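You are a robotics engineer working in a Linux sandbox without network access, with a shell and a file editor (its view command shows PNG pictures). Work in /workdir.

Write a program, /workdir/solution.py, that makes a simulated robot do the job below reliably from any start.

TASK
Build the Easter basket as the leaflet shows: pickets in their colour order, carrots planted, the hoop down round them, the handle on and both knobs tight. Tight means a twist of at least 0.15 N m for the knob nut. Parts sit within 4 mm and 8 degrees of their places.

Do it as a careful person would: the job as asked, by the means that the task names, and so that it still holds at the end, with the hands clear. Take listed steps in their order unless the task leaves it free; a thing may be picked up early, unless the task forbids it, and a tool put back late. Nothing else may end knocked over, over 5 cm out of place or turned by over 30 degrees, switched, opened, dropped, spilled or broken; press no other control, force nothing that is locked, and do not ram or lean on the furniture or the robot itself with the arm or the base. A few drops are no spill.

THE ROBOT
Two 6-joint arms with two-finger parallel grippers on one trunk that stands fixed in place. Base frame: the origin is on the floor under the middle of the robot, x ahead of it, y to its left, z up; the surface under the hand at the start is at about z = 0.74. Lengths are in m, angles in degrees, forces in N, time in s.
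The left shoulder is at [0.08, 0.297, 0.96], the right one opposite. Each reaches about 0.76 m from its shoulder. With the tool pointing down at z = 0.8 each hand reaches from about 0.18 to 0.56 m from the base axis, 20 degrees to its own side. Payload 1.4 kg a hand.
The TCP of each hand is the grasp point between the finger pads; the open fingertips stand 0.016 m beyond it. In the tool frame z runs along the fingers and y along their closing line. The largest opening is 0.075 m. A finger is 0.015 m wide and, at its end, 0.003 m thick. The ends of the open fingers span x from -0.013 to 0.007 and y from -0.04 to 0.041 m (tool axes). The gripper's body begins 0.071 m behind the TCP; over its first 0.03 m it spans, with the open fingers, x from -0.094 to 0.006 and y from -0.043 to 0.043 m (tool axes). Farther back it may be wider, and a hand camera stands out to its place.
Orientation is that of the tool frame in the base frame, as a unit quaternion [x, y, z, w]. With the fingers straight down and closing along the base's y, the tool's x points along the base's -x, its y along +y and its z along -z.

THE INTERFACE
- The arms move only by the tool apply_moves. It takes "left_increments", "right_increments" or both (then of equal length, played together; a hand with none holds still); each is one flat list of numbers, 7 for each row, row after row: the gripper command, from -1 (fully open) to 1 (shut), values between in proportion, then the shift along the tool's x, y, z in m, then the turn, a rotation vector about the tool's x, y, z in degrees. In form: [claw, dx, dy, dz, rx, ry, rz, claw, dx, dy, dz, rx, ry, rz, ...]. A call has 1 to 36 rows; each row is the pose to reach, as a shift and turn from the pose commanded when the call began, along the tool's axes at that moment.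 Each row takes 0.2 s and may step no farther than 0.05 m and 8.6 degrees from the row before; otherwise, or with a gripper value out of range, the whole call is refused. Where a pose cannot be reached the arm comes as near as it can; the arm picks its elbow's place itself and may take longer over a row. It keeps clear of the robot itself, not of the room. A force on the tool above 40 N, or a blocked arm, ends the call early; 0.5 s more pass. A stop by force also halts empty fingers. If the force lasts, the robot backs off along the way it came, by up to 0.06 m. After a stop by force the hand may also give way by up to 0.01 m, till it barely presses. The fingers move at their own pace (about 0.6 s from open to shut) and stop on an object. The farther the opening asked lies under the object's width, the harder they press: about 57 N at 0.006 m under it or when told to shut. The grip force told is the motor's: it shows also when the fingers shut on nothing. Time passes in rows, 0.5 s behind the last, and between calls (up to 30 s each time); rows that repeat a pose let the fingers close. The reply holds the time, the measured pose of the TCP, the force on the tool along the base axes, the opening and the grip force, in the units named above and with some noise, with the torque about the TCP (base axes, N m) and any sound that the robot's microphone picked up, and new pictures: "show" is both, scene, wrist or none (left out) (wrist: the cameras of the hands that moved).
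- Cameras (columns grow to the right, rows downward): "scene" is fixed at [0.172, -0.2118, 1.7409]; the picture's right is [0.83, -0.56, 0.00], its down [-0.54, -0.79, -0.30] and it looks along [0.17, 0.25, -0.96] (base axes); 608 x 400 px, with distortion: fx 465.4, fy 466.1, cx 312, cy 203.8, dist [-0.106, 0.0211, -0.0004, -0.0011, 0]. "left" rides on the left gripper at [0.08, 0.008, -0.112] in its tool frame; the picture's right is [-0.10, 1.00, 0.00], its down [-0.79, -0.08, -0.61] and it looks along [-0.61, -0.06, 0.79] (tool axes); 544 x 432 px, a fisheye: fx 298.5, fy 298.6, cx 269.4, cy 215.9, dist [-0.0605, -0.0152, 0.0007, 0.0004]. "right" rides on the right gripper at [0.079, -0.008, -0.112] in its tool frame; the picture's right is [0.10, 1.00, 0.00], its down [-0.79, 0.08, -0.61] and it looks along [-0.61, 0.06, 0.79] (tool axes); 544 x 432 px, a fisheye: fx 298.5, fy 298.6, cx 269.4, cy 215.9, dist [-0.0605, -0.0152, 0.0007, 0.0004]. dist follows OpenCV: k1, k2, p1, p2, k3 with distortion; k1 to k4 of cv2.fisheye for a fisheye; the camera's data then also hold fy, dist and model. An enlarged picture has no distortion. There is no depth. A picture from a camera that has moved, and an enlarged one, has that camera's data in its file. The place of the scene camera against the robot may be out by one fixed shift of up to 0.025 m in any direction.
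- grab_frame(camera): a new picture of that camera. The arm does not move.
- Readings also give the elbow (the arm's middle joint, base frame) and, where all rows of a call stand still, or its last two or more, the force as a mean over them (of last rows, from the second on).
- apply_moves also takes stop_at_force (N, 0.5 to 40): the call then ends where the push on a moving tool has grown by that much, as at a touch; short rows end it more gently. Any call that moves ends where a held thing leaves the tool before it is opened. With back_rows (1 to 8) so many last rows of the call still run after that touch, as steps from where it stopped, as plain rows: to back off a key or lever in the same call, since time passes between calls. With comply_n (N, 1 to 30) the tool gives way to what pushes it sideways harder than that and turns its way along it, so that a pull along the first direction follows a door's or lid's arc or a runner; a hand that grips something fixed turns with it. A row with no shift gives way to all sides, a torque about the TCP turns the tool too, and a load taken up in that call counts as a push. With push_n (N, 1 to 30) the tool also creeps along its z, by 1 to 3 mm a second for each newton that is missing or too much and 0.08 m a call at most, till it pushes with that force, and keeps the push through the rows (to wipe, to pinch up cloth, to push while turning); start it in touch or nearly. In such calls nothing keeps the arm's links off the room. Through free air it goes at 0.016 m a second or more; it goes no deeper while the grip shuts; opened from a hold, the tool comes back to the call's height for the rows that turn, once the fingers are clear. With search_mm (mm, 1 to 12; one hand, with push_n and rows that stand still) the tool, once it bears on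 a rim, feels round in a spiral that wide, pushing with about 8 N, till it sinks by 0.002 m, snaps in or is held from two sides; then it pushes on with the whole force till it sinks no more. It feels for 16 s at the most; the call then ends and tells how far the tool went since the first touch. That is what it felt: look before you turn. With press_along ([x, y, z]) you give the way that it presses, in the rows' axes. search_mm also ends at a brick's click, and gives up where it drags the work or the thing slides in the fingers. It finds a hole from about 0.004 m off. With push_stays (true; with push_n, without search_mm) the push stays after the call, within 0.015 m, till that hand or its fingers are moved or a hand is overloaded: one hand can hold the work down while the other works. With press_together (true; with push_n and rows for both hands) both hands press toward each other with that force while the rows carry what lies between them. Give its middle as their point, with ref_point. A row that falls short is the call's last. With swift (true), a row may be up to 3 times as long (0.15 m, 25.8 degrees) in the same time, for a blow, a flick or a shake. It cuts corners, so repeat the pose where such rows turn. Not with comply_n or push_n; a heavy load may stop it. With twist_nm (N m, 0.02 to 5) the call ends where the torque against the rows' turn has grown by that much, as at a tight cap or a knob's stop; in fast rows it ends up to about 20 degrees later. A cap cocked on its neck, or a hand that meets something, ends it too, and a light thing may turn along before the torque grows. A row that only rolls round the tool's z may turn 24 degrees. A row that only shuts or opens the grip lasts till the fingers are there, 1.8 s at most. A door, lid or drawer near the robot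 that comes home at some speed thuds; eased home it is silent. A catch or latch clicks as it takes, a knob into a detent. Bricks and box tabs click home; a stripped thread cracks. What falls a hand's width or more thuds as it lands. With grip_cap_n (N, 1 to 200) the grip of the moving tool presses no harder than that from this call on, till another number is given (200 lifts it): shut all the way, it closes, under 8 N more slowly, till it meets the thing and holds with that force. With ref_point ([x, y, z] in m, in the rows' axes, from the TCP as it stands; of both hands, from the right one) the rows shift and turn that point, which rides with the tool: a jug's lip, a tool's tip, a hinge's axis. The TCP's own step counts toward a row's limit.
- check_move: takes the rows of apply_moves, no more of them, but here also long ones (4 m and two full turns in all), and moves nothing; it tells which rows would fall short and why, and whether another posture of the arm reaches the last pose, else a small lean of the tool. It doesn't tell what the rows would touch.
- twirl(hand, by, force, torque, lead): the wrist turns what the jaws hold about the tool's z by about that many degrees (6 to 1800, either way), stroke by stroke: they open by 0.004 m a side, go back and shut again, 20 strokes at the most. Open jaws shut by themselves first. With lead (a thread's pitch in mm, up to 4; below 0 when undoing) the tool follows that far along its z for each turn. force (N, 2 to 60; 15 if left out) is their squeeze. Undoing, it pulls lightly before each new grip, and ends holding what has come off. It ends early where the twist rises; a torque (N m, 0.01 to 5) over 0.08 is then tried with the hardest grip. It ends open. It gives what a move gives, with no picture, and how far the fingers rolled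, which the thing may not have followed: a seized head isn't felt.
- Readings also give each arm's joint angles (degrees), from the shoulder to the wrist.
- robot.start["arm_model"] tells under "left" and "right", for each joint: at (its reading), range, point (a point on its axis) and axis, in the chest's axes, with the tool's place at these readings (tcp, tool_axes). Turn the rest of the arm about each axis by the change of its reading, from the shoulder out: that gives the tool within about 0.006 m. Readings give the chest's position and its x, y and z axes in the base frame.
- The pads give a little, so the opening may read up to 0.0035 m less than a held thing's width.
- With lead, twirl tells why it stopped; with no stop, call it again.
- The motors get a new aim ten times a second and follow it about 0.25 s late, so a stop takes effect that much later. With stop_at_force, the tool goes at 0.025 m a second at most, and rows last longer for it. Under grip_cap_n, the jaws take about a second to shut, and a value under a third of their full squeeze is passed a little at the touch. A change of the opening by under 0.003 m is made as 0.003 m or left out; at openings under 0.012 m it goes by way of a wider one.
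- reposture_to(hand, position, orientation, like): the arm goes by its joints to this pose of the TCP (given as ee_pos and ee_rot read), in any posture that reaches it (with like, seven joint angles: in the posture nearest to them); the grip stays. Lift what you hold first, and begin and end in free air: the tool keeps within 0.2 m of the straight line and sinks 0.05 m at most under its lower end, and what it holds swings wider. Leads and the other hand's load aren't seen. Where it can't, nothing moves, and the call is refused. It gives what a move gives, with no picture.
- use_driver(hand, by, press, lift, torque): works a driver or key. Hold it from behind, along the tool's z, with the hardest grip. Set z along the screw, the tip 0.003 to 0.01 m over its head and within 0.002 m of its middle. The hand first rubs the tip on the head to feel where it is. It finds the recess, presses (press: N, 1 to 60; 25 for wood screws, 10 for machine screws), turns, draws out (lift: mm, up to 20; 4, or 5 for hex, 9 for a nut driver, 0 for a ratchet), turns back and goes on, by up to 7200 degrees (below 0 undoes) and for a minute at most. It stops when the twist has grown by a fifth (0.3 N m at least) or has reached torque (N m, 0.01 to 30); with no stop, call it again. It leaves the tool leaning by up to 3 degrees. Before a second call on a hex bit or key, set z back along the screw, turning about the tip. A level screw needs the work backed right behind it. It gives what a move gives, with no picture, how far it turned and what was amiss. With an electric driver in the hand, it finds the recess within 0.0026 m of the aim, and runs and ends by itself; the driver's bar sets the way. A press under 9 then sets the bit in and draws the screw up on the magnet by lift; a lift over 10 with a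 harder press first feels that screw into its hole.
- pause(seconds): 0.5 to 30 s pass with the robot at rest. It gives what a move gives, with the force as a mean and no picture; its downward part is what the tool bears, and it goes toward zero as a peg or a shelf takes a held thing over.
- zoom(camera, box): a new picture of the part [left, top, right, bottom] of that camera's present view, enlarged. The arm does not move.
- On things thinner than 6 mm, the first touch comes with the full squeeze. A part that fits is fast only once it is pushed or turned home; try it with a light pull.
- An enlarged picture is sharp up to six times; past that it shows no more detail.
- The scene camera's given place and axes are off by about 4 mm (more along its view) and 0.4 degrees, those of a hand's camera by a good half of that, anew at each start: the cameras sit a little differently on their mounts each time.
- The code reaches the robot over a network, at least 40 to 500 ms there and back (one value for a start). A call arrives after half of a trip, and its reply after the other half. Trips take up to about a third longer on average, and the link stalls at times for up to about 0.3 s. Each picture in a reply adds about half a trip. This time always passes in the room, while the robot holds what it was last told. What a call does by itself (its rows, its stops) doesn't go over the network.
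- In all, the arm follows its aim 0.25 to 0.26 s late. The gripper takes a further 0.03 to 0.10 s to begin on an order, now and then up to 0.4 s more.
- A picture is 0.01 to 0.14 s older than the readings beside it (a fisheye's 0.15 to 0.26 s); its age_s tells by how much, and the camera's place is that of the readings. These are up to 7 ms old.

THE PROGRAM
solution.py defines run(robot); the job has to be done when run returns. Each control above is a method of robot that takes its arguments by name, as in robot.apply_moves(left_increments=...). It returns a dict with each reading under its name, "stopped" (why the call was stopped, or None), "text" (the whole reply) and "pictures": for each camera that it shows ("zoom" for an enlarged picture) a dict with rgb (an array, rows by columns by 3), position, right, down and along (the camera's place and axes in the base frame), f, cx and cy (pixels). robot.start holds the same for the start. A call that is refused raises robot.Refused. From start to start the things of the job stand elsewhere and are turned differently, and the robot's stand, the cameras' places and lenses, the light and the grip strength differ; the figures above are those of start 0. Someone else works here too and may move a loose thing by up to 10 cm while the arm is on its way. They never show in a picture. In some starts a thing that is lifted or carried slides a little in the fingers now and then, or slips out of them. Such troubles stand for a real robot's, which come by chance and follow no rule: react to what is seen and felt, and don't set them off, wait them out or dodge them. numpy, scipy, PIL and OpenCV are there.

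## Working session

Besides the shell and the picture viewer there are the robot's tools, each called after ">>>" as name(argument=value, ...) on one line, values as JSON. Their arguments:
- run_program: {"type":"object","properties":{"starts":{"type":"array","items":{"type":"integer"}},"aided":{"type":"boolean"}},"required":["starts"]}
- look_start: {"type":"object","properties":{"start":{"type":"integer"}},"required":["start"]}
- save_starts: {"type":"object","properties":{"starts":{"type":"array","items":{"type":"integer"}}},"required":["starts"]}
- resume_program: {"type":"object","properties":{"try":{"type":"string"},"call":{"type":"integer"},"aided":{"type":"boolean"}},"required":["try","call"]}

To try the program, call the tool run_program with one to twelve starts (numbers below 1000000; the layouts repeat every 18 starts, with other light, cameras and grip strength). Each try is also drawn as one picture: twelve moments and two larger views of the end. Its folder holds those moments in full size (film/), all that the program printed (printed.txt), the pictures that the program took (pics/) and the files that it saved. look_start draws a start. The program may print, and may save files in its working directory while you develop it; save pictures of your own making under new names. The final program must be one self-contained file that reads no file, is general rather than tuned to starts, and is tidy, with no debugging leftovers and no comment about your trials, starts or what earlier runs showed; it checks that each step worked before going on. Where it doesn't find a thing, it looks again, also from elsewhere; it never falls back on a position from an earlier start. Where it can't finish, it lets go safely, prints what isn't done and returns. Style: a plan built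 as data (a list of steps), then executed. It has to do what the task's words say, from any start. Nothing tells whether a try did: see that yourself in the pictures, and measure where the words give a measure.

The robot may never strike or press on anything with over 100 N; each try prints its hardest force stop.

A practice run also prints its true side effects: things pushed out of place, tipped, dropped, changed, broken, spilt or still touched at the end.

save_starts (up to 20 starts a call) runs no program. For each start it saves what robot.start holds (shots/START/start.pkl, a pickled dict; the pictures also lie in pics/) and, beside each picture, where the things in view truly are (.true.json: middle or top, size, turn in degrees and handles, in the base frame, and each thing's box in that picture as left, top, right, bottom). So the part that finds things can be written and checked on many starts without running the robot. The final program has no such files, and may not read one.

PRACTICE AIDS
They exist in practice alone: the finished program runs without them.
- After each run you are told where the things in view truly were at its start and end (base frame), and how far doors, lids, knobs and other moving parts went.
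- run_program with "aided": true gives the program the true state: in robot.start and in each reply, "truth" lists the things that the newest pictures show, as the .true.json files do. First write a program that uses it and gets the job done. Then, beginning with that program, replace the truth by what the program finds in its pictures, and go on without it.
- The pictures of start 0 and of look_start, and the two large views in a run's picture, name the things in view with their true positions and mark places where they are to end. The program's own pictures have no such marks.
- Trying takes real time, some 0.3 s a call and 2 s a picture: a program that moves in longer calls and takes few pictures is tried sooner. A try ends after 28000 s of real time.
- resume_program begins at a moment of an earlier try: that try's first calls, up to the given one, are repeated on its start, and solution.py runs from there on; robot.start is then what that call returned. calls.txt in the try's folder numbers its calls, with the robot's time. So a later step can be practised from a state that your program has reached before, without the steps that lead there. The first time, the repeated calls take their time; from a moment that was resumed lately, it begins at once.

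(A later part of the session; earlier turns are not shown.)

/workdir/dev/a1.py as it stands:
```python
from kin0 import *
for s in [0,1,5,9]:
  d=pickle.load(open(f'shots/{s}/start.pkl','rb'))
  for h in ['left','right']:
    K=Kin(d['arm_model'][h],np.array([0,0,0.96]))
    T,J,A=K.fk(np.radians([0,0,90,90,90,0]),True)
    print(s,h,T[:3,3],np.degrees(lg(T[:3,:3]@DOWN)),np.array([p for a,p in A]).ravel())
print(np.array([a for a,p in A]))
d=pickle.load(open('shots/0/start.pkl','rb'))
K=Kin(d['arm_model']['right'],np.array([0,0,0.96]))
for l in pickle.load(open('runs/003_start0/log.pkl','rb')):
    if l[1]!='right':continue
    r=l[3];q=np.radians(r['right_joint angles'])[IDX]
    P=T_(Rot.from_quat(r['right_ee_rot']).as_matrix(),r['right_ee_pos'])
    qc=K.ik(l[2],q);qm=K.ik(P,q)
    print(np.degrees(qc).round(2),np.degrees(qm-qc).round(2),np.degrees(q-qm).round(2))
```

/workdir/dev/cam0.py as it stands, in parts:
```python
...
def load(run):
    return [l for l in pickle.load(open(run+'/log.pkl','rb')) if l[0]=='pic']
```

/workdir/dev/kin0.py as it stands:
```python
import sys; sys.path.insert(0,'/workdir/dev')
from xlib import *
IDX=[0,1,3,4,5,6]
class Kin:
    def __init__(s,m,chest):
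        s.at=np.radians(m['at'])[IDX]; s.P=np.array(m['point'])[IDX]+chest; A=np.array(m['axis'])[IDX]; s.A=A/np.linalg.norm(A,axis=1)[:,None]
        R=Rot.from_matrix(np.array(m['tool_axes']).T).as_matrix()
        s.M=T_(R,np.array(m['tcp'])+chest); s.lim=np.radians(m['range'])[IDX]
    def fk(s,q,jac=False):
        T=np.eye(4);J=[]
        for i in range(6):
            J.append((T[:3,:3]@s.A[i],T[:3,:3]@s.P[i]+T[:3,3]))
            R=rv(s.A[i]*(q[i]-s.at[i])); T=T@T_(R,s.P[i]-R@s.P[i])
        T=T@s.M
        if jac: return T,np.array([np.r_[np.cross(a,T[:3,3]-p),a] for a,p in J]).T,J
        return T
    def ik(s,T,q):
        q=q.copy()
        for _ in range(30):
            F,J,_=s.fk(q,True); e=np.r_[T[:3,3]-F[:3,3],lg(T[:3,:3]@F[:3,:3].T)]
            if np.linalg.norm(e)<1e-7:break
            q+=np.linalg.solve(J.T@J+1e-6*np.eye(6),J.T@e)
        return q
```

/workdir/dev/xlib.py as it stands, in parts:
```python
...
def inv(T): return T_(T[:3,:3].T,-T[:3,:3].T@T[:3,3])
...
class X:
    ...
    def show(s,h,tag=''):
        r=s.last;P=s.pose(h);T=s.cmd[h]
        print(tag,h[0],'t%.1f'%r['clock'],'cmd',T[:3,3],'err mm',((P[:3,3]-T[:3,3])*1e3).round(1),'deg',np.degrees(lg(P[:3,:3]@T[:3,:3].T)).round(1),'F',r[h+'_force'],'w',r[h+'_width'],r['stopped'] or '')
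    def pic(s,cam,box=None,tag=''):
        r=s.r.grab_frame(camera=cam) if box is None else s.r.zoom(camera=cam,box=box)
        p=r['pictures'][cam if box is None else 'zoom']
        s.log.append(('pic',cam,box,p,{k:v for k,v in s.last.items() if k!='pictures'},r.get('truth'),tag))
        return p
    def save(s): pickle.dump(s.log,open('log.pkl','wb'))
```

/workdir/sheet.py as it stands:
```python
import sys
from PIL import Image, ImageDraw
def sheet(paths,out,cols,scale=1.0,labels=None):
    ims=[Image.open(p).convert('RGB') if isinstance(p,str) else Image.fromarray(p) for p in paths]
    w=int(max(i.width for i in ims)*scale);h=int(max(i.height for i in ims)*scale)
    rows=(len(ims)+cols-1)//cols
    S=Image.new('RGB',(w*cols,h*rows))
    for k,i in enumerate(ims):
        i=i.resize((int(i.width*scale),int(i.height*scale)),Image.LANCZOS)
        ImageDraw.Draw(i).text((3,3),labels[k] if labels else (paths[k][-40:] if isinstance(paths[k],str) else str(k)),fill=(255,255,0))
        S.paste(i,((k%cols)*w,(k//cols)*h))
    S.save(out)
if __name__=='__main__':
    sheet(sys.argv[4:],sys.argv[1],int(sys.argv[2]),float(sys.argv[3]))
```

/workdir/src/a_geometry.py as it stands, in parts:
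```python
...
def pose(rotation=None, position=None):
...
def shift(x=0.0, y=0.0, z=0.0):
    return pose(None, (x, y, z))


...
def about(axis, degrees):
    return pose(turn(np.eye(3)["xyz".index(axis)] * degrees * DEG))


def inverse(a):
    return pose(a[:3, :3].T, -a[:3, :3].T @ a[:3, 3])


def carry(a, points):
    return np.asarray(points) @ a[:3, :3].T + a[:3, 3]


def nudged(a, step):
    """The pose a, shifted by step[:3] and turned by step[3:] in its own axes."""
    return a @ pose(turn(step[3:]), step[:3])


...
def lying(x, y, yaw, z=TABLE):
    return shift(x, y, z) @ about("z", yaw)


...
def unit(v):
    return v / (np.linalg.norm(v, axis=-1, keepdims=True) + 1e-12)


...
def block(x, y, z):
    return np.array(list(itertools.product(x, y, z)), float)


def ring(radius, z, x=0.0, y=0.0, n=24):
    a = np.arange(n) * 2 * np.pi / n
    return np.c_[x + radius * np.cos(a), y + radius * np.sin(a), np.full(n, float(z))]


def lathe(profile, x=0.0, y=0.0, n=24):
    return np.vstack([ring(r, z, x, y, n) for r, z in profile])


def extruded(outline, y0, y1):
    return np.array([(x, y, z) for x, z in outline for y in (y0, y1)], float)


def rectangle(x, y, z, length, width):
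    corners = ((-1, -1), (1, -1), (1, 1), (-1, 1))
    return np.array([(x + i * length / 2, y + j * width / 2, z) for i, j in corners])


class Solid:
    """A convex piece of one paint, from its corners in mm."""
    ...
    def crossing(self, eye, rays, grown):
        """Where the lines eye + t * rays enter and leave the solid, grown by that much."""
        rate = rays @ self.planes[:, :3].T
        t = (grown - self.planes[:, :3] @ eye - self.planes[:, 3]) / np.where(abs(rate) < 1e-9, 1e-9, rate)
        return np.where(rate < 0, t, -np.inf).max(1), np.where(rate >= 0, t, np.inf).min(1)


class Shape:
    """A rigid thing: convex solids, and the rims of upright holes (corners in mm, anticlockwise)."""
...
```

```bash
cd /workdir && cat > src/c_sight.py <<'E'


# ---------------------------------------------------------------- pictures

# Paint: middle of (log red/green, log blue/green) against the table's, its spread, and the range of log brightness.
PAINTS = {
    "wood": ((0.24, -0.35), (0.07, 0.10), (-0.45, 0.8)),
    "brass": ((0.20, -0.60), (0.10, 0.22), (-0.9, 1.0)),
    "rack": ((0.31, -0.17), (0.08, 0.08), (-1.2, -0.1)),
    "carrot": ((0.60, -0.42), (0.13, 0.22), (-0.9, 0.6)),
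    "green": ((-0.52, -0.44), (0.18, 0.18), (-1.2, 0.5)),
    "blue": ((-0.42, 0.35), (0.12, 0.12), (-0.7, 0.8)),
    "yellow": ((0.19, -1.05), (0.10, 0.28), (-0.7, 0.8)),
    "pink": ((0.45, 0.19), (0.11, 0.08), (-0.7, 0.8)),
    "lilac": ((0.22, 0.39), (0.08, 0.11), (-0.7, 0.8)),
    "white": ((0.04, -0.02), (0.05, 0.06), (0.28, 1.5)),
    "finger": ((0.04, 0.03), (0.08, 0.08), (-2.0, -0.5)),
}
DIRECTIONS = 12


def tones(rgb):
    light = np.log(rgb + 6.0)
    return np.stack([light[..., 0] - light[..., 1], light[..., 2] - light[..., 1], light.mean(-1)], -1)


def misfit(tone, paint, shade=0.0):
    """How many spreads a tone lies from a paint; shade admits faces that are that much darker."""
    middle, spread, (dark, bright) = PAINTS[paint]
    light = np.maximum(dark - shade - tone[..., 2], 0) + np.maximum(tone[..., 2] - bright, 0)
    return np.sqrt((((tone[..., :2] - middle) / spread) ** 2).sum(-1) + (light / 0.08) ** 2)


def sampled(image, pixels):
    flat = pixels.astype(np.float32).reshape(-1, pixels.shape[-2], 2)
    out = cv2.remap(image, flat, None, cv2.INTER_LINEAR, borderMode=cv2.BORDER_REPLICATE)
    return out.reshape(pixels.shape[:-1] + image.shape[2:])


class Lens:
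    def __init__(self, picture):
        self.focal = np.array([picture["f"], picture.get("fy", picture["f"])], float)
        self.centre = np.array([picture["cx"], picture["cy"]], float)
        self.model, self.dist = picture.get("model"), picture.get("dist")
        self.size = np.array(picture["rgb"].shape[1::-1])
        u, _, v = np.linalg.svd(np.array([picture["right"], picture["down"], picture["along"]]).T)
        self.told = pose(u @ v, picture["position"])

    def project(self, points):
        x, y, z, k = points[..., 0], points[..., 1], points[..., 2], self.dist
        if self.model == "fisheye":
            r = np.hypot(x, y) + 1e-12
            angle = np.minimum(np.arctan2(r, z), 1.3)
            a2 = angle * angle
            scale = angle * (1 + a2 * (k[0] + a2 * (k[1] + a2 * (k[2] + a2 * k[3])))) / r
            u, v = x * scale, y * scale
        else:
            u, v = x / np.maximum(z, 1e-3), y / np.maximum(z, 1e-3)
            if self.model:
                r2 = np.minimum(u * u + v * v, 2.0)
                scale = 1 + r2 * (k[0] + r2 * (k[1] + r2 * k[4]))
                u, v = (u * scale + 2 * k[2] * u * v + k[3] * (r2 + 2 * u * u),
                        v * scale + k[2] * (r2 + 2 * v * v) + 2 * k[3] * u * v)
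        return np.stack([u, v], -1) * self.focal + self.centre

    def shows(self, points, border=3):
        pixels = self.project(points)
        inside = ((pixels > border) & (pixels < self.size - 1 - border)).all(-1)
        return inside & (points[..., 2] > 0.53 * np.linalg.norm(points, axis=-1))


class View(Lens):
    def __init__(self, camera, picture, balance):
        super().__init__(picture)
        self.camera, self.balance = camera, balance
        self.rgb = cv2.GaussianBlur(picture["rgb"].astype(np.float32), (0, 0), 0.7)
        self.tone = (tones(self.rgb) - balance).astype(np.float32)
        self._painted, self._borders = {}, {}

    def painted(self, paint):
        if paint not in self._painted:
            self._painted[paint] = (1 / (1 + (misfit(self.tone, paint) / 2.2) ** 6)).astype(np.float32)
        return self._painted[paint]

    def borders(self, paint, reach):
        """For each direction, how near a pixel is to a border of that paint facing that way (half size)."""
        if (paint, reach) not in self._borders:
            smooth = cv2.GaussianBlur(self.painted(paint), (0, 0), 1.0)
            dx, dy = (cv2.Sobel(smooth, cv2.CV_32F, *d, scale=-1 / 8) for d in ((1, 0), (0, 1)))
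            strength = np.hypot(dx, dy) + 1e-6
            disc = cv2.getStructuringElement(cv2.MORPH_ELLIPSE, (reach // 2 * 2 + 1,) * 2)
            maps = []
            for a in np.arange(DIRECTIONS) * 2 * np.pi / DIRECTIONS:
                facing = np.clip(((dx * float(np.cos(a)) + dy * float(np.sin(a))) / strength - 0.75) * 6, 0, 1)
                edge = cv2.dilate(np.minimum(strength * 7, 1) * facing, np.ones((2, 2), np.uint8))[::2, ::2]
                edge = cv2.GaussianBlur(cv2.dilate(edge, disc), (0, 0), 0.3 + reach / 4)
                maps.append(np.pad(edge, 1))
            self._borders[paint, reach] = np.array(maps)
        return self._borders[paint, reach]


def table_tone(picture):
    """The commonest greyish tone on the work area."""
    lens = Lens(picture)
    grid = np.stack(np.meshgrid(np.arange(0.25, 0.6, 0.012), np.arange(-0.3, 0.25, 0.012), [TABLE]), -1)
    points = carry(inverse(lens.told), grid.reshape(-1, 3))
    image = cv2.GaussianBlur(picture["rgb"].astype(np.float32), (0, 0), 1.0)
    found = tones(sampled(image, lens.project(points[lens.shows(points)])))
    found = found[(found[:, 2] > np.log(62)) & (abs(found[:, :2] - (0, -0.04)) < 0.17).all(1)]
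    if len(found) < 30:
        return np.array([0.0, -0.04, 4.65])
    near = np.linalg.norm((found[:, None] - found) / (0.03, 0.03, 0.15), axis=-1) < 1
    return found[near[near.sum(1).argmax()]].mean(0)


# ---------------------------------------------------------------- fitting shapes to pictures

class Outline:
    """The samples of a shape's outline that a view should show, with the shape at `place` in its axes."""

    def __init__(self, view, shape, place, others, limit, margin=1.5 * MM):
        index, outward = shape.outline(inverse(place)[:3, 3])
        points = carry(place, shape.point[index])
        keep = view.shows(points)
        self.whole = len(index)
        for k, (other, at) in enumerate([(shape, place), *others]):
            keep[keep] = self._free(shape, index[keep], points[keep], other, at, margin if k else None)
        self.count = int(keep.sum())
        chosen = np.flatnonzero(keep)
        if self.count > limit:
            chosen = chosen[np.sort(np.random.default_rng(0).permutation(self.count)[:limit])]
        index, outward = index[chosen], outward[chosen]
        self.point, self.paint, self.rim = shape.point[index], shape.paint[index], shape.rim[index]
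        self.owner, self.face = shape.owner[index], shape.face[index]
        self.pixel = view.project(carry(place, self.point))
        along = unit(view.project(carry(place, self.point + 0.1 * MM * shape.tangent[index])) - self.pixel)
        normal = along[:, ::-1] * (1, -1)
        out = view.project(carry(place, self.point + 0.1 * MM * outward)) - self.pixel
        self.normal = normal * np.sign((normal * out).sum(1))[:, None]
        self.scale = np.linalg.norm(out, axis=1) / (0.1 * MM)
        moved = [view.project(carry(nudged(place, step), self.point)) - self.pixel for step in np.eye(6) * 1e-5]
        self.slope = (np.stack(moved, -1) * self.normal[..., None]).sum(1) / 1e-5

    @staticmethod
    def _free(shape, index, points, other, at, margin):
        """Not behind the other shape, nor in front of the same paint."""
        back = inverse(at)
        eye, rays = back[:3, 3], points @ back[:3, :3].T
        length = np.linalg.norm(rays, axis=1)
        free = np.ones(len(index), bool)
        for k, solid in enumerate(other.solids):
            to = solid.middle - eye
            near = np.flatnonzero(to @ to - (rays @ to / length) ** 2 < (solid.radius + 6 * MM) ** 2)
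            if margin is None:
                near = near[shape.owner[index[near]] != k]
            if len(near):
                enter, leave = solid.crossing(eye, rays[near], 0.3 * MM if margin is None else margin)
                hides = (enter < 1 - (1 * MM + 2 * (margin or 0)) / length[near]) & (leave > 0)
                blends = (shape.paint[index[near]] == solid.paint) & ~shape.rim[index[near]] & (leave > 1)
                free[near[(enter < leave) & (hides | blends)]] = False
        return free

    def doubt(self, spread):
        return np.sqrt(np.maximum((self.slope @ spread * self.slope).sum(1), 1e-9))

    def candidates(self, view, reach):
        """Along each sample's normal: where colour steps lie (pixels), and how well each suits its paint."""
        steps = np.arange(-reach - 3, reach + 4)
        lines = self.pixel[:, None] + self.normal[:, None] * steps[:, None]
        side = (self.normal[:, ::-1] * (1, -1))[:, None]
        colour = np.mean([sampled(view.rgb, lines + k * side) for k in (-1.5, 0, 1.5)], axis=0)
        change = colour[:, 2:] - colour[:, :-2]
        change = np.sqrt(((change - 0.5 * change.mean(-1, keepdims=True)) ** 2).sum(-1))
        before, here, after = change[:, 1:-3], change[:, 2:-2], change[:, 3:-1]
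        offset = steps[3:-3] + 0.5 * (before - after) / np.minimum(before - 2 * here + after, -1e-6)
        tone = tones(colour) - view.balance
        inner, outer = tone[:, :-6], tone[:, 6:]
        contrast = np.linalg.norm((inner - outer) * (1.5, 1.5, 1), axis=-1)
        score = ((here >= before) & (here > after)) * np.clip((contrast - 0.05) / 0.15, 0, 1)
        score = score * np.clip(here / (change.max(1, keepdims=True) * 0.25 + 2.5), 0, 1)
        for paint in set(self.paint):
            rows = self.paint == paint
            shade = np.where(self.rim[rows], 0.2, 0.75)[:, None]
            better = misfit(outer[rows], paint) - misfit(inner[rows], paint)
            score[rows] *= np.clip(0.3 + better / 2, 0.03, 1) / (1 + (misfit(inner[rows], paint, shade) / 3.5) ** 4)
        return np.where(score > 0, offset, 0), score


class Fit:
    """A shape's pose in a camera's axes, and what the picture alone tells of a further nudge."""

    def __init__(self, place, information=None, pull=None, share=0.0, count=0, seen=0.0):
        self.place, self.information, self.pull = place, information, pull
        self.share, self.count, self.seen = share, count, seen


def search(view, shape, guess, spread, others, rng):
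    """Coarse poses of a shape whose place is too unsure for its edges to be followed."""
    outline = Outline(view, shape, guess, others, 120)
    if outline.count < 8:
        return [guess]
    doubt = np.percentile(outline.doubt(spread), 75)
    if doubt < 3:
        return [guess]
    values, axes = np.linalg.eigh(spread)
    root = axes * np.sqrt(np.maximum(values, 0))
    bins = np.round(np.arctan2(outline.normal[:, 1], outline.normal[:, 0]) / (2 * np.pi) * DIRECTIONS)
    bins = bins.astype(int) % DIRECTIONS
    draws, width = rng.normal(size=(1500, 6)) * 1.2, 0.35
    for reach in [r for r in (16, 8, 4) if r < doubt * 0.7] + [2, 2]:
        steps = draws @ root.T
        points = Rotation.from_rotvec(steps[:, 3:]).as_matrix() @ outline.point.T + steps[:, :3, None]
        cell = np.rint(view.project(carry(guess, points.transpose(0, 2, 1))) / 2).astype(int) + 1
        score = -0.004 * (draws ** 2).sum(1)
        for paint in set(outline.paint):
            maps, rows = view.borders(paint, reach), outline.paint == paint
            u, v = (np.clip(cell[:, rows, k], 0, maps.shape[2 - k] - 1) for k in (0, 1))
            score += maps[bins[rows], v, u].sum(1) / len(bins)
        best = draws[np.argsort(-score)[:25]]
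        width = min(width, 0.7 * reach / doubt)
        noise = rng.normal(size=(700, 6)) * width * rng.choice((0.5, 1, 2.5), (700, 1))
        draws = np.vstack([best, best[rng.integers(0, 25, 700)] + noise])
    starts = [best[0]]
    for draw in best[1:]:
        if len(starts) < 2 and np.abs(outline.slope @ root @ (draw - starts[0])).mean() > 4:
            starts.append(draw)
    return [nudged(guess, root @ draw) for draw in starts]


def follow(view, shape, start, guess, spread, others):
    """Pull the shape's outline onto the picture's edges."""
    place, prior = start, np.linalg.inv(spread + np.eye(6) * 1e-12)
    for reach, widths in ((12, (5, 4, 3, 2.5)), (7, (2.5, 2, 1.5)), (4, (1.5, 1.2, 1, 1))):
        outline = Outline(view, shape, place, others, 450)
        if outline.count < 8:
            return Fit(place)
        offset, score = outline.candidates(view, reach)
        variance = (0.5 ** 2 + (0.12 * MM * outline.scale) ** 2) * max(1, len(score) / 60)
        home, step = gap(place, guess), np.zeros(6)
        for width in widths:
            width = np.hypot(width, 0.12 * MM * outline.scale)[:, None]
            like = score * np.exp(-0.5 * ((offset - (outline.slope @ step)[:, None]) / width) ** 2)
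            weight = like / (like.sum(1, keepdims=True) + 0.15) / variance[:, None]
            information = outline.slope.T * weight.sum(1) @ outline.slope
            pull = outline.slope.T @ (weight * offset).sum(1)
            step = np.linalg.solve(information + prior, pull + prior @ home)
        place = nudged(place, step)
    fit = Fit(place, information, pull - information @ step, np.minimum(like.max(1) * 1.5, 1).mean(),
              outline.count, outline.count / outline.whole)
    fit.outline, fit.like = outline, like
    return fit


def track(view, shape, guess, spread, others=()):
    starts = search(view, shape, guess, spread, others, np.random.default_rng(1))
    return max((follow(view, shape, s, guess, spread, others) for s in starts), key=lambda fit: fit.share)
E
cat > src/b_parts.py <<'E'


# ---------------------------------------------------------------- the kit (mm)

PLATE, SLOT_DEPTH = 18.0, 12.0
POST_X, SHOULDER, POST_TOP, STUD_TOP = 78.0, 68.0, 136.0, 152.0
ROW_Y, SLOT_X, HOLE_X = 43.0, (-46.5, -15.5, 15.5, 46.5), (-40.0, 0.0, 40.0)
PICKET_LENGTH = 91.0
COLOURS = ("pink", "yellow", "blue", "lilac")


def base_shape(PLATE=PLATE, SHOULDER=SHOULDER, POST_TOP=POST_TOP, r0=8.5, r1=5.5, r2=3, sl=26, sw=6, hr=6, ry=ROW_Y, px=POST_X, top=STUD_TOP, pitch=31, hx=40):
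    plate = Solid("wood", block((-92, 92), (-54, 54), (0, PLATE)))
    solids = [plate]
    for x in (-px, px):
        solids += [Solid("wood", lathe(((r0, PLATE), (r0, SHOULDER)), x)),
                   Solid("wood", lathe(((r1, SHOULDER), (r1, POST_TOP)), x)),
                   Solid("brass", lathe(((r2, POST_TOP), (r2, top - 1), (r2 - 1, top)), x))]
    holes = [(plate, rectangle(x * pitch, y, PLATE, sl, sw)) for x in (-1.5, -0.5, 0.5, 1.5) for y in (-ry, ry)]
    return Shape(solids, holes + [(plate, ring(hr, PLATE, x, n=16)) for x in (-hx, 0, hx)])


def picket_shape(colour, sh=79, w=12.5, t=2.5, L=PICKET_LENGTH):
    outline = ((-w, 0), (w, 0), (w, sh), (0, L), (-w, sh))
    return Shape([Solid(colour, extruded(outline, -t, t))], spacing=1.5 * MM)


def hoop_shape(hr=6, iw=46.5, ix=64, px=POST_X):
    ends = [Solid("white", block((s * ix, s * 92), (-iw, iw), (0, 14))) for s in (-1, 1)]
    rails = [Solid("white", block((-92, 92), (s * iw, s * 51.5), (0, 14))) for s in (-1, 1)]
    return Shape(ends + rails, [(end, ring(hr, 14, s * px)) for end, s in zip(ends, (-1, 1))])


def handle_shape(t=8, hr=3.7, fx=64, power=2):
    ends = [Solid("white", block((s * fx, s * 92), (-9, 9), (0, t))) for s in (-1, 1)]
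    xs = np.linspace(-fx, fx, 17)
    zs = (34 - t) * np.cos(xs / fx * np.pi / 2).clip(0) ** power
    arch = [Solid("white", extruded(((a, c), (b, d), (a, c + t), (b, d + t)), -9, 9))
            for a, b, c, d in zip(xs, xs[1:], zs, zs[1:])]
    return Shape(ends + arch, [(end, ring(hr, t, s * POST_X)) for end, s in zip(ends, (-1, 1))])


def nut_shape(r0=9, r1=13, z1=6, r2=13.5, z2=13, r3=11, z3=19, r4=6):
    return Shape([Solid("green", lathe(((r0, 0), (r1, z1), (r2, z2), (r3, z3), (r4, 23)), n=32))], spacing=1.5 * MM)


def carrot_solids(x=0, z=0, r0=4, r1=7, z1=20, r2=10, z2=45, z3=65, r4=8, z4=75):
    body = ((r0, z), (r1, z + z1), (r2, z + z2), (11.5, z + z3), (r4, z + z4))
    return [Solid("carrot", lathe(body, x))]


def picket_rack_shape(lx=84, ly=49, h=18, sh=79):
    solids = [Solid("rack", block((-lx, lx), (-ly, ly), (0, h)))]
    for x, pair in zip((-66, -22, 22, 66), (("yellow", "blue"), ("yellow", "blue"), ("lilac", "pink"), ("pink", "lilac"))):
        for y, colour in zip((-26, 26), pair):
            at = shift(x, y, 6) @ about("z", 90)
            solids.append(Solid(colour, carry(at, picket_shape(colour, sh).corners / MM)))
    return Shape(solids)


def carrot_rack_shape(lx=80, ly=24, h=18, **kw):
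    solids = [Solid("rack", block((-lx, lx), (-ly, ly), (0, h)))]
    return Shape(solids + [s for x in (-56, 0, 56) for s in carrot_solids(x, 6, **kw)])


def hand_shape(opening):
    """The fingers, their slides and the gripper's body, in tool axes."""
    half, solids = opening / MM / 2, []
    for s in (-1, 1):
        tip = ((-3, 16, 2), (6, 16, 2), (-21, -4, 5), (6, -6, 6))
        middle = ((-21, -4, 5), (6, -6, 6), (-48, -28, 14), (6, -50, 24), (-48, -60, 24), (6, -60, 24))
        heel = ((-48, -28, 14), (-72, -42, 20), (-96, -47, 24), (-96, -60, 24), (-48, -60, 24))
        for piece in (tip, middle, heel):
            solids.append(Solid("finger", np.array([(x, s * (half + y), z) for x, z, t in piece for y in (0, t)])))
    wide = max(half + 24, 37)
    solids.append(Solid("finger", block((-96, 6), (-wide, wide), (-71, -60))))
    solids.append(Solid("finger", block((-94, 6), (-43, 43), (-101, -71))))
    return Shape(solids)
E
cat > dev/dv.py <<'E'
import glob,pickle,json,sys,time
for f in sorted(glob.glob('/workdir/src/[a-y]_*.py')): exec(compile(open(f).read(),f,'exec'),globals())
from PIL import Image
from sheet import sheet
np.set_printoptions(precision=4,suppress=True,linewidth=170)
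def xload(run): return [l for l in pickle.load(open(run+'/log.pkl','rb')) if l[0]=='pic']
def rd(r,h): return pose(Rotation.from_quat(r[h+'_ee_rot']).as_matrix(),r[h+'_ee_pos'])
def cam_spread(place,dp,da):
    """covariance of object nudges from a camera error dp (m), da (deg) about a point 0.13 ahead"""
    J=np.array([gap(place,shift(0,0,.13)@nudged(np.eye(4),e*1e-5)@shift(0,0,-.13)@place)/1e-5 for e in np.eye(6)]).T
    return J@np.diag([dp]*3+[da*DEG]*3)**2@J.T
def draw(view,items,k=2,gain=1.25):
    im=cv2.resize(np.clip(view.rgb*gain,0,255).astype(np.uint8),None,fx=k,fy=k,interpolation=cv2.INTER_CUBIC)
    for sh,place,oth,col in items:
        o=Outline(view,sh,place,oth,5000)
        for p in o.pixel: cv2.circle(im,tuple((((p+.5)*k-.5)*16).round().astype(int).tolist()),10,col,-1,cv2.LINE_AA,4)
    return im
E
cat > dev/c1.py <<'E'
from dv import *
L=xload('runs/004_start0')+xload('runs/005_start0')
S=pickle.load(open('shots/0/start.pkl','rb'))
bal={c:table_tone(S['pictures'][c]) for c in S['pictures']};print(bal)
obj={'base':(base_shape,lying(.502,-.021,167)),'hoop':(hoop_shape,lying(.487,-.214,-142)),'handle':(handle_shape,lying(.332,-.064,73)),'nut':(nut_shape,lying(.299,-.285,0)),'nut2':(nut_shape,lying(.382,.107,0)),
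 'rack':(picket_rack_shape,lying(.449,.273,-2)),'crack':(carrot_rack_shape,lying(.258,.171,84))}
def setup(i,n):
    l=L[i];v=View(l[1],l[3],bal[l[1]]);g=inverse(v.told)@obj[n][1]
    oth=[(hand_shape(l[4][l[1]+'_width']),inverse(v.told)@rd(l[4],l[1]))] if l[1]!='scene' else []
    sp=cam_spread(g,0.006,2.5) if l[1]!='scene' else np.diag([.02,.02,.01,.01,.01,.01])**2
    return v,g,sp,oth
if __name__=='__main__':
  ims=[]
  for i,n in [(0,'base'),(1,'base'),(4,'base'),(6,'hoop'),(9,'handle'),(17,'rack'),(19,'rack'),(21,'crack'),(7,'base')]:
    v,g,sp,oth=setup(i,n);sh=obj[n][0]()
    t=time.time();f=track(v,sh,g,sp,oth);t=time.time()-t
    E=gap(v.told,obj[n][1]@inverse(f.place))
    print(i,n,'share %.2f'%f.share,f.count,'%.2fs'%t,E[:3]/MM,E[3:]/DEG)
    ims.append(draw(v,[(sh,g,oth,(255,0,0)),(sh,f.place,oth,(0,255,0))]+[(o,p,[],(0,255,255)) for o,p in oth],1))
  sheet(ims,'v/a.png',3)
E
python3 dev/c1.py
```

```text
{'scene': array([ 0.0469, -0.0491,  4.5793], dtype=float32), 'right': array([0.0112, 0.0032, 4.5472], dtype=float32), 'left': array([ 0.0326, -0.0442,  4.5483], dtype=float32)}
0 base share 0.94 560 0.09s [13.4276 -1.5745 -0.738 ] [-1.0313 -2.6408 -0.5231]
1 base share 0.95 554 0.12s [13.07   -2.8981 -0.2219] [-1.1088 -2.6475 -0.4608]
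4 base share 0.91 461 0.12s [ 8.1515 -8.8615 -1.0303] [-2.5218 -1.7518  1.1339]
6 hoop share 0.96 360 0.08s [ 8.7493 -1.5788 -0.481 ] [-0.744  -2.5628 -0.3095]
9 handle share 0.96 157 0.07s [19.1956 14.1153 -0.3437] [ 2.6633 -4.3576 -0.6033]
17 rack share 0.81 452 0.42s [1.0531 7.9304 0.2794] [ 3.0311 -0.5646 -1.1625]
19 rack share 0.83 521 0.26s [ 1.7966 -3.4297  0.3112] [-1.3872 -1.7127 -2.0909]
21 crack share 0.63 279 0.11s [4.3208 2.7249 0.2189] [ 2.2061 -0.4503 -0.7921]
7 base share 0.95 523 0.14s [ -9.8692 -26.3536  -5.0552] [ 0.0884 -0.1502  0.2139]
```

View /workdir/v/a.png

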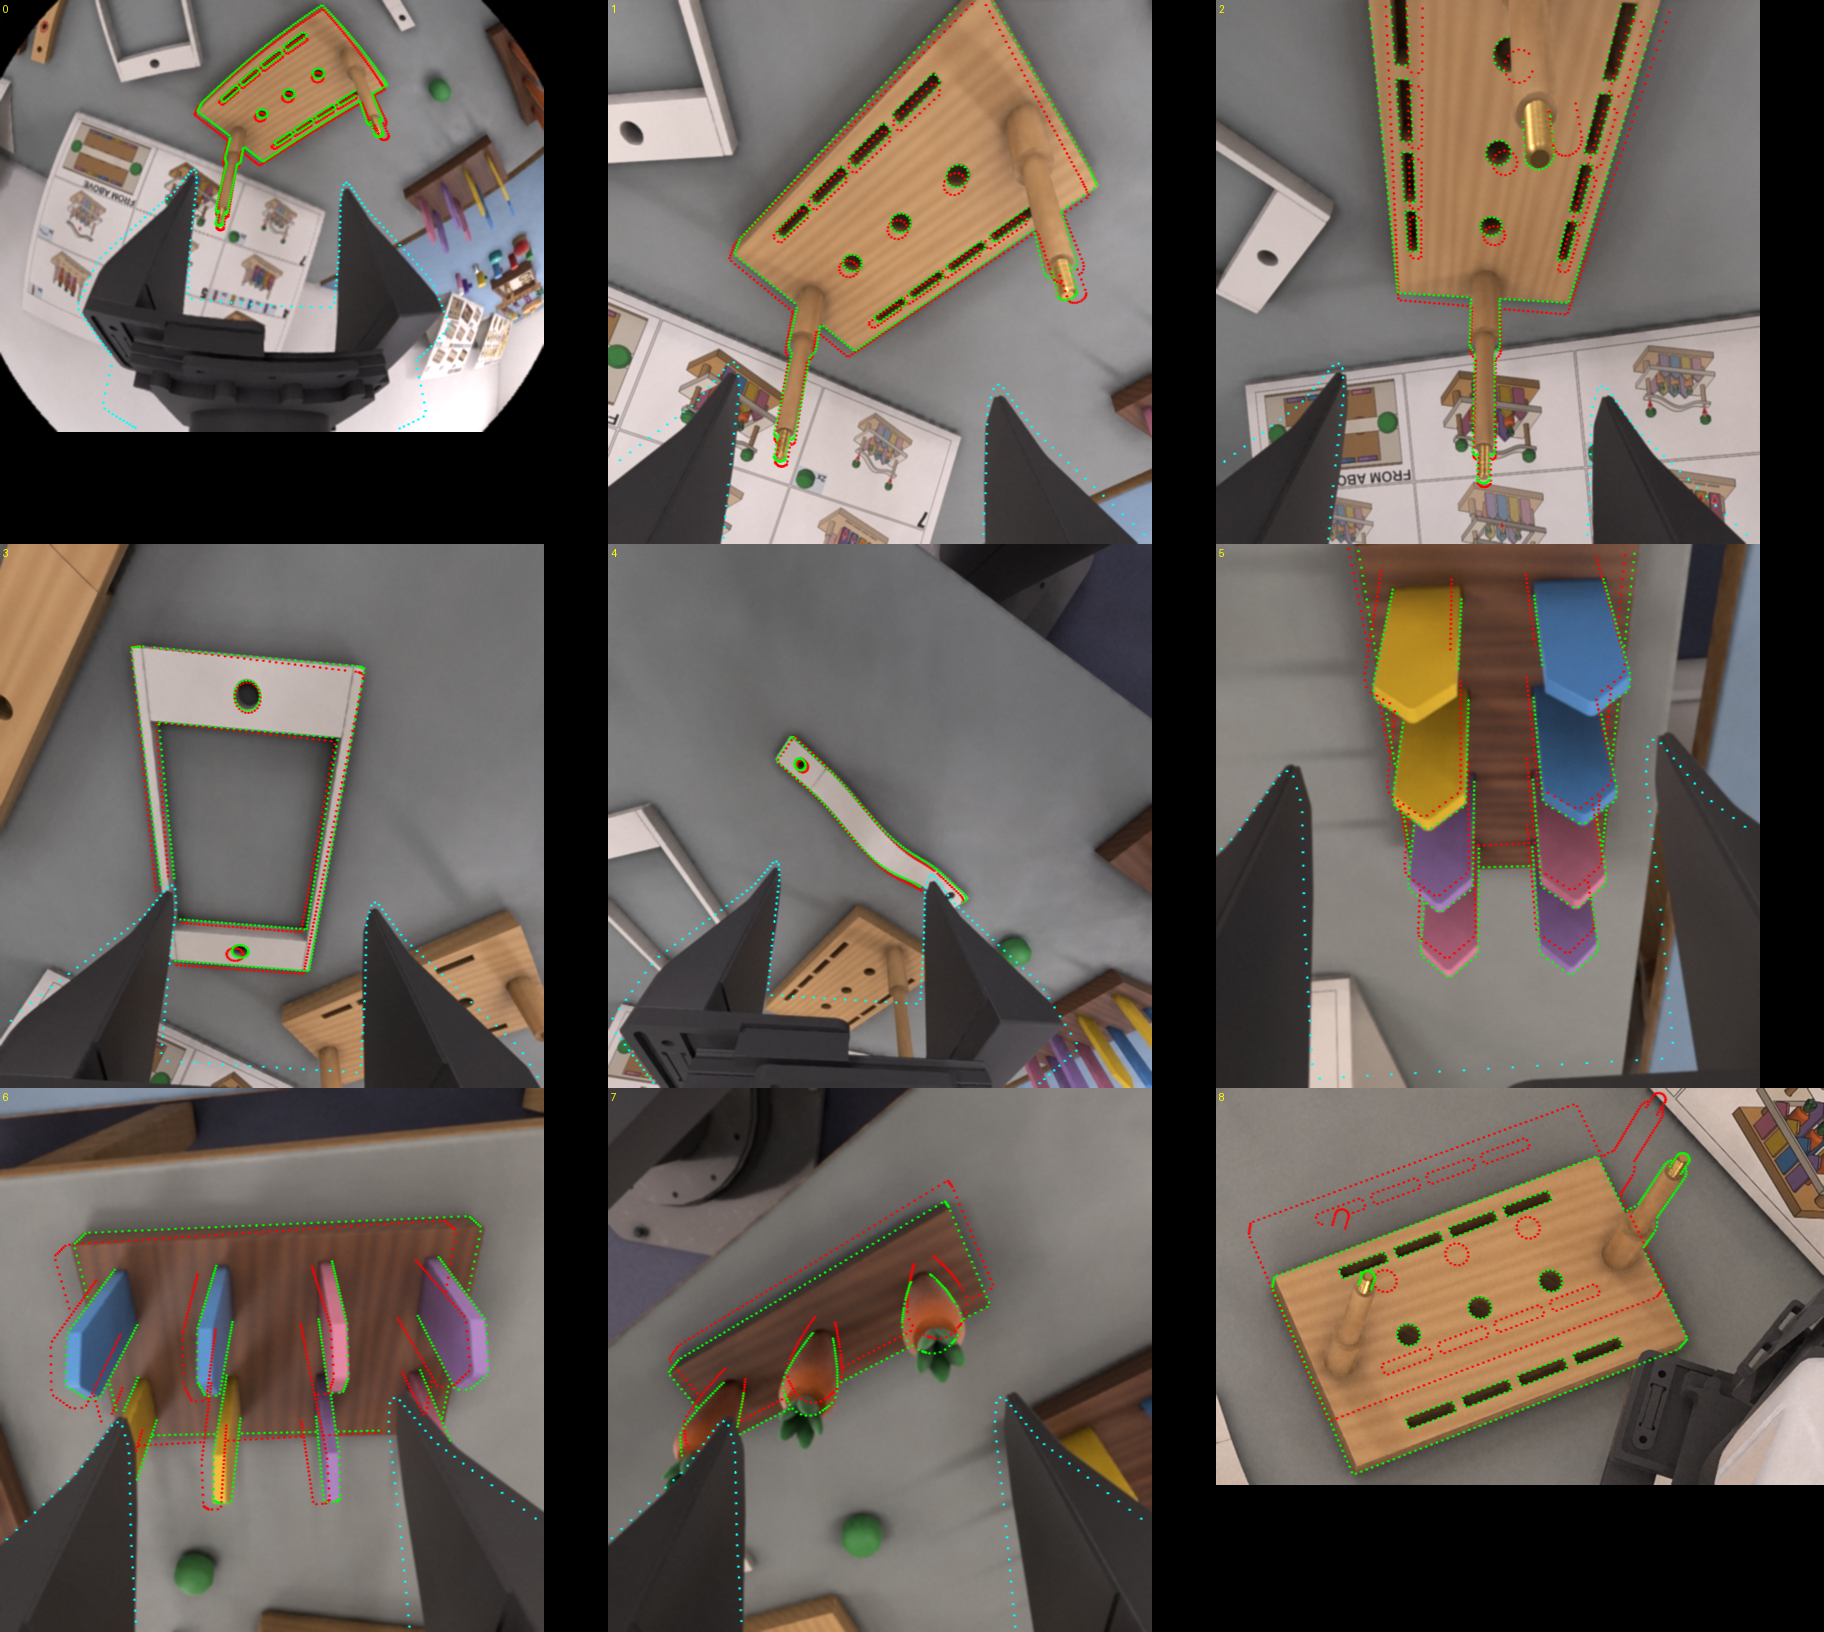

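```bash
cd /workdir && cat > src/d_arm.py <<'E'


# ---------------------------------------------------------------- the arms' geometry

SHOULDER_AT = {"left": np.array([0.06, 0.3, 0.96]), "right": np.array([0.06, -0.3, 0.96])}
UPPER_ARM, FOREARM, FOREARM_BEND = 0.264, np.hypot(0.245, 0.06), np.arctan2(0.245, 0.06) / DEG
WRIST_LINK, HAND_LENGTH, CRANK = 0.074, 0.1663, 0.044
JOINT_LOW = np.array([-140, -88, 90 - FOREARM_BEND + 8, -88, -88, -118])
JOINT_HIGH = np.array([140, 118, 175, 88, 88, 118])
DOWN = pose(np.diag([-1.0, 1.0, -1.0]))


def grasp_frame(yaw=0.0, tilt=0.0):
    """Fingers down, the camera looking toward `yaw`, the tips then swung forward by `tilt`."""
    return about("z", yaw) @ about("y", -tilt) @ DOWN


def links(hand, q):
    """The frames of the six joints and of the tool, at joint angles q (degrees)."""
    steps = (pose(None, SHOULDER_AT[hand]) @ about("z", q[0]), shift(0.02) @ about("y", q[1]),
             shift(z=UPPER_ARM) @ about("y", q[2] - 90), shift(0.245, 0, 0.06) @ about("y", q[3] - 90),
             shift(z=-WRIST_LINK) @ about("x", q[4]), about("z", q[5]), shift(-CRANK, 0, -HAND_LENGTH) @ DOWN)
    return list(itertools.accumulate(steps, np.matmul))


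def tool_at(hand, q):
    return links(hand, q)[-1]


def joints_for(hand, tools):
    """Joint angles for one tool pose or a stack of them; too far a pose gives an elbow under its limit."""
    x, y, z, p = (tools[..., :3, k] for k in range(4))
    wrist = p - HAND_LENGTH * z - CRANK * x - SHOULDER_AT[hand]
    swing = np.arctan2(wrist[..., 1], wrist[..., 0])
    out = np.stack([np.cos(swing), np.sin(swing), 0 * swing], -1)
    side = np.stack([-np.sin(swing), np.cos(swing), 0 * swing], -1)
    pitch = np.arctan2(-(z * out).sum(-1), -z[..., 2])
    r = np.hypot(wrist[..., 0], wrist[..., 1]) - 0.02 + WRIST_LINK * np.sin(pitch)
    h = wrist[..., 2] + WRIST_LINK * np.cos(pitch)
    cosine = (r * r + h * h - UPPER_ARM ** 2 - FOREARM ** 2) / (2 * UPPER_ARM * FOREARM)
    bend = np.arccos(np.clip(cosine, -1, 1))
    shoulder = np.arctan2(r, h) - np.arctan2(FOREARM * np.sin(bend), UPPER_ARM + FOREARM * np.cos(bend))
    elbow = bend + (90 - FOREARM_BEND) * DEG
    q = [swing, shoulder, elbow - np.maximum(cosine - 1, 0), pitch + np.pi - shoulder - elbow,
         np.arcsin(np.clip((z * side).sum(-1), -1, 1)), np.arctan2(-(x * side).sum(-1), (y * side).sum(-1))]
    return np.stack(q, -1) / DEG


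def slack_of(hand, tools):
    """Degrees left to the nearest joint limit."""
    q = joints_for(hand, tools)
    return np.minimum(q - JOINT_LOW, JOINT_HIGH - q).min(-1)
E
cat > dev/e4.py <<'E'
def run(robot):
    t0=time.time()
    x=X(robot)
    tr={}
    for t in robot.start['truth']: tr.setdefault(t['name'].split()[-1],[]).append(t)
    mid=lambda n:np.mean([t['centre'] for t in tr[n]],0)
    rng=np.random.default_rng(0)
    def jgo(h,T,hold=1):
        q0=joints_for(h,x.cmd[h]);q1=joints_for(h,T)
        n=int(np.ceil(abs(q1-q0).max()/4))+1
        P=[tool_at(h,q0+(q1-q0)*k/n) for k in range(1,n+1)]
        zmin=min(x.cmd[h][2,3],T[2,3])
        P=[shift(z=max(0,zmin-p[2,3]))@p for p in P]+[T]*hold
        for i in range(0,len(P),36):
            rows=[[-1,*g[:3],*(g[3:]/DEG)] for g in [gap(x.cmd[h],p) for p in P[i:i+36]]]
            x.last=robot.apply_moves(**{h+'_increments':[float(v) for r in rows for v in r]})
            x.cmd[h]=P[i:i+36][-1]
        x.log.append(('go',h,T.copy(),{k:v for k,v in x.last.items() if k!='pictures'}))
        if x.last['stopped']:x.show(h)
    def shot(h,n,c,r):
        lens=Lens(robot.start['pictures'][h]);mount=inverse(rd(robot.start,h))@lens.told
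        u=lens.project(carry(inverse(x.pose(h)@mount),c+r*block((-1,1),(-1,1),(-.5,.5))))
        lo,hi=u.min(0).clip((90,20),(400,200)),u.max(0).clip((150,100),(450,330))
        x.pic(h,[int(v) for v in (*lo,*hi)],tag=n)
    def rd(r,h): return pose(Rotation.from_quat(r[h+'_ee_rot']).as_matrix(),r[h+'_ee_pos'])
    park={'left':shift(.25,.45,1.0)@grasp_frame(30),'right':shift(.25,-.45,1.0)@grasp_frame(-30)}
    for h,o,names in (('left','right',['base']*8+['picket']*5+['carrot']*4),('right','left',['base']*8+['hoop']*4+['handle']*3)):
        jgo(o,park[o])
        for n in names:
            c=mid(n);c[2]=0.78
            for _ in range(20000):
                G=about('z',rng.uniform(-130,130))@about('x',rng.uniform(-20,20))@grasp_frame(0,rng.uniform(-15,30))
                T=pose(None,c+[rng.uniform(-.15,.15),rng.uniform(-.15,.15),rng.uniform(.15,.2)])@G
                u=carry(inverse(T@shift(.08,0,-.112)),c)
                a=np.degrees(np.arctan2(-u[0],u[2]));b=np.degrees(np.arctan2(u[1],u[2]))
                low=carry(T,np.vstack([hand_shape(.075).corners,[[.1,0,-.1]]]))[:,2].min() if 8<a<22 and abs(b)<8 else 0
                if low>0.91 and slack_of(h,T)>6 and T[0,3]>0.27 and abs(joints_for(h,T)[5])<100:break
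            else: continue
            jgo(h,T);shot(h,n,c,.08)
        # the same pose from several sides
        c=mid('base');c[2]=.78
        for l in x.log[::-1]:
            if l[0]=='pic' and l[6]=='base': T=rd(l[4],h);break
        q=joints_for(h,T)
        for sg in ([1,1,-1,1,1,1],[-1,-1,1,-1,-1,-1],[1,-1,-1,-1,1,-1],[-1,1,1,1,-1,1]):
            jgo(h,tool_at(h,q+np.array(sg)*[2,1.5,1.5,2,3,3]),0);jgo(h,T);shot(h,'base',c,.08)
    print(time.time()-t0)
    x.save()
E
cat src/[a-d]_*.py dev/xlib.py dev/e4.py > solution.py; python3 -c "
import sys;sys.path.insert(0,'dev')
from dv import *
S=pickle.load(open('shots/0/start.pkl','rb'))
for h in HANDS:
    q=joints_for(h,rd(S,h));print(q,S[h+'_joint angles'],gap(tool_at(h,q),rd(S,h)))
q=np.array([20,40,70,60,25,-50.]);print(joints_for('left',tool_at('left',q)))
"
```

```text
[ -9.146    3.849  103.8625  71.7775   0.4305   9.1441] [9.1, 3.8, 0.0, 103.9, 71.7, 90.4, 9.1] [ 0.  0.  0. -0.  0. -0.]
[ 45.0085  18.5669  86.146   74.6397   0.4874 -44.7821] [45.0, 18.6, 0.0, 86.1, 74.7, 89.5, 44.8] [-0.  0.  0. -0. -0.  0.]
[ 20.  40.  70.  60.  25. -50.]
```

>>> run_program(starts=[0,7], aided=true)

```text
start 0: the program crashed; ended at 0 s after 0 calls; force stops 0; side effects: none; picture: runs/006_start0/film.png
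truly, at the start (base frame, m): basket base middle [0.502, -0.021, 0.816], turned 167.0 degrees; pink picket middle [0.472, 0.298, 0.791], turned -92.0 degrees; yellow picket middle [0.426, 0.248, 0.791], turned -92.0 degrees; blue picket middle [0.384, 0.301, 0.791], turned -92.0 degrees; lilac picket middle [0.516, 0.297, 0.791], turned -92.0 degrees; lilac picket middle [0.47, 0.246, 0.791], turned -92.0 degrees; blue picket middle [0.428, 0.3, 0.791], turned -92.0 degrees; yellow picket middle [0.382, 0.249, 0.791], turned -92.0 degrees; pink picket middle [0.514, 0.245, 0.791], turned -92.0 degrees; felt carrot middle [0.264, 0.226, 0.798], turned -96.0 degrees; felt carrot middle [0.258, 0.171, 0.798], turned -96.0 degrees; felt carrot middle [0.253, 0.115, 0.798], turned -96.0 degrees; basket hoop middle [0.487, -0.214, 0.747], turned -142.0 degrees; basket handle middle [0.332, -0.064, 0.757], turned 73.0 degrees; knob nut middle [0.299, -0.285, 0.752], turned -61.0 degrees; knob nut middle [0.382, 0.107, 0.752], turned 103.0 degrees
truly, at the end (base frame, m): basket base middle [0.502, -0.021, 0.816], turned 167.0 degrees; pink picket middle [0.472, 0.298, 0.791], turned -92.0 degrees; yellow picket middle [0.426, 0.248, 0.791], turned -92.0 degrees; blue picket middle [0.384, 0.301, 0.791], turned -92.0 degrees; lilac picket middle [0.516, 0.297, 0.791], turned -92.0 degrees; lilac picket middle [0.47, 0.246, 0.791], turned -92.0 degrees; blue picket middle [0.428, 0.3, 0.791], turned -92.0 degrees; yellow picket middle [0.382, 0.249, 0.791], turned -92.0 degrees; pink picket middle [0.514, 0.245, 0.791], turned -92.0 degrees; felt carrot middle [0.264, 0.226, 0.798], turned -96.0 degrees; felt carrot middle [0.258, 0.171, 0.798], turned -96.0 degrees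; felt carrot middle [0.253, 0.115, 0.798], turned -96.0 degrees; basket hoop middle [0.487, -0.214, 0.747], turned -142.0 degrees; basket handle middle [0.332, -0.064, 0.757], turned 73.0 degrees; knob nut middle [0.299, -0.285, 0.752], turned -61.0 degrees; knob nut middle [0.382, 0.107, 0.752], turned 103.0 degrees
Traceback (most recent call last):
  File "solution.py", line 629, in run
    park={'left':shift(.25,.45,1.0)@grasp_frame(30),'right':shift(.25,-.45,1.0)@grasp_frame(-30)}
                                    ~~~~~~~~~~~^^^^
  File "solution.py", line 522, in grasp_frame
    return about("z", yaw) @ about("y", -tilt) @ DOWN
           ~~~~~~~~~~~~~~~~~~~~~~~~~~~~~~~~~~~~^~~~~~
ValueError: matmul: Input operand 1 has a mismatch in its core dimension 0, with gufunc signature (n?,k),(k,m?)->(n?,m?) (size 3 is different from 4)

start 7: the program crashed; ended at 0 s after 0 calls; force stops 0; side effects: none; picture: runs/006_start7/film.png
truly, at the start (base frame, m): basket base middle [0.477, 0.036, 0.816], turned -24.0 degrees; pink picket middle [0.486, 0.238, 0.791], turned -87.0 degrees; yellow picket middle [0.445, 0.183, 0.791], turned -87.0 degrees; blue picket middle [0.399, 0.233, 0.791], turned -87.0 degrees; lilac picket middle [0.53, 0.24, 0.791], turned -87.0 degrees; lilac picket middle [0.489, 0.186, 0.791], turned -87.0 degrees; blue picket middle [0.442, 0.235, 0.791], turned -87.0 degrees; yellow picket middle [0.402, 0.181, 0.791], turned -87.0 degrees; pink picket middle [0.533, 0.188, 0.791], turned -87.0 degrees; felt carrot middle [0.278, 0.198, 0.798], turned -68.0 degrees; felt carrot middle [0.299, 0.146, 0.798], turned -68.0 degrees; felt carrot middle [0.32, 0.094, 0.798], turned -68.0 degrees; basket hoop middle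 [0.491, -0.183, 0.747], turned 121.0 degrees; basket handle middle [0.281, -0.073, 0.757], turned -104.0 degrees; knob nut middle [0.291, -0.225, 0.752], turned 56.0 degrees; knob nut middle [0.361, -0.146, 0.752], turned -138.0 degrees
truly, at the end (base frame, m): basket base middle [0.477, 0.036, 0.816], turned -24.0 degrees; pink picket middle [0.486, 0.238, 0.791], turned -87.0 degrees; yellow picket middle [0.445, 0.183, 0.791], turned -87.0 degrees; blue picket middle [0.399, 0.233, 0.791], turned -87.0 degrees; lilac picket middle [0.53, 0.24, 0.791], turned -87.0 degrees; lilac picket middle [0.489, 0.186, 0.791], turned -87.0 degrees; blue picket middle [0.442, 0.235, 0.791], turned -87.0 degrees; yellow picket middle [0.402, 0.181, 0.791], turned -87.0 degrees; pink picket middle [0.533, 0.188, 0.791], turned -87.0 degrees; felt carrot middle [0.278, 0.198, 0.798], turned -68.0 degrees; felt carrot middle [0.299, 0.146, 0.798], turned -68.0 degrees; felt carrot middle [0.32, 0.094, 0.798], turned -68.0 degrees; basket hoop middle [0.491, -0.183, 0.747], turned 121.0 degrees; basket handle middle [0.281, -0.073, 0.757], turned -104.0 degrees; knob nut middle [0.291, -0.225, 0.752], turned 56.0 degrees; knob nut middle [0.361, -0.146, 0.752], turned -138.0 degrees
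Traceback (most recent call last):
  File "solution.py", line 629, in run
    park={'left':shift(.25,.45,1.0)@grasp_frame(30),'right':shift(.25,-.45,1.0)@grasp_frame(-30)}
                                    ~~~~~~~~~~~^^^^
  File "solution.py", line 522, in grasp_frame
    return about("z", yaw) @ about("y", -tilt) @ DOWN
           ~~~~~~~~~~~~~~~~~~~~~~~~~~~~~~~~~~~~^~~~~~
ValueError: matmul: Input operand 1 has a mismatch in its core dimension 0, with gufunc signature (n?,k),(k,m?)->(n?,m?) (size 3 is different from 4)
```

```bash
ls -d /workdir/runs/*
```

```text
/workdir/runs/002_start0
/workdir/runs/003_start0
/workdir/runs/004_start0
/workdir/runs/005_start0
/workdir/runs/006_start0
/workdir/runs/006_start7
```

```bash
cd /workdir; sed -i 's/\bDOWN\b/DOWN3/g' dev/xlib.py dev/a1.py; cat src/[a-d]_*.py dev/xlib.py dev/e4.py > solution.py
```

```text
(no output)
```

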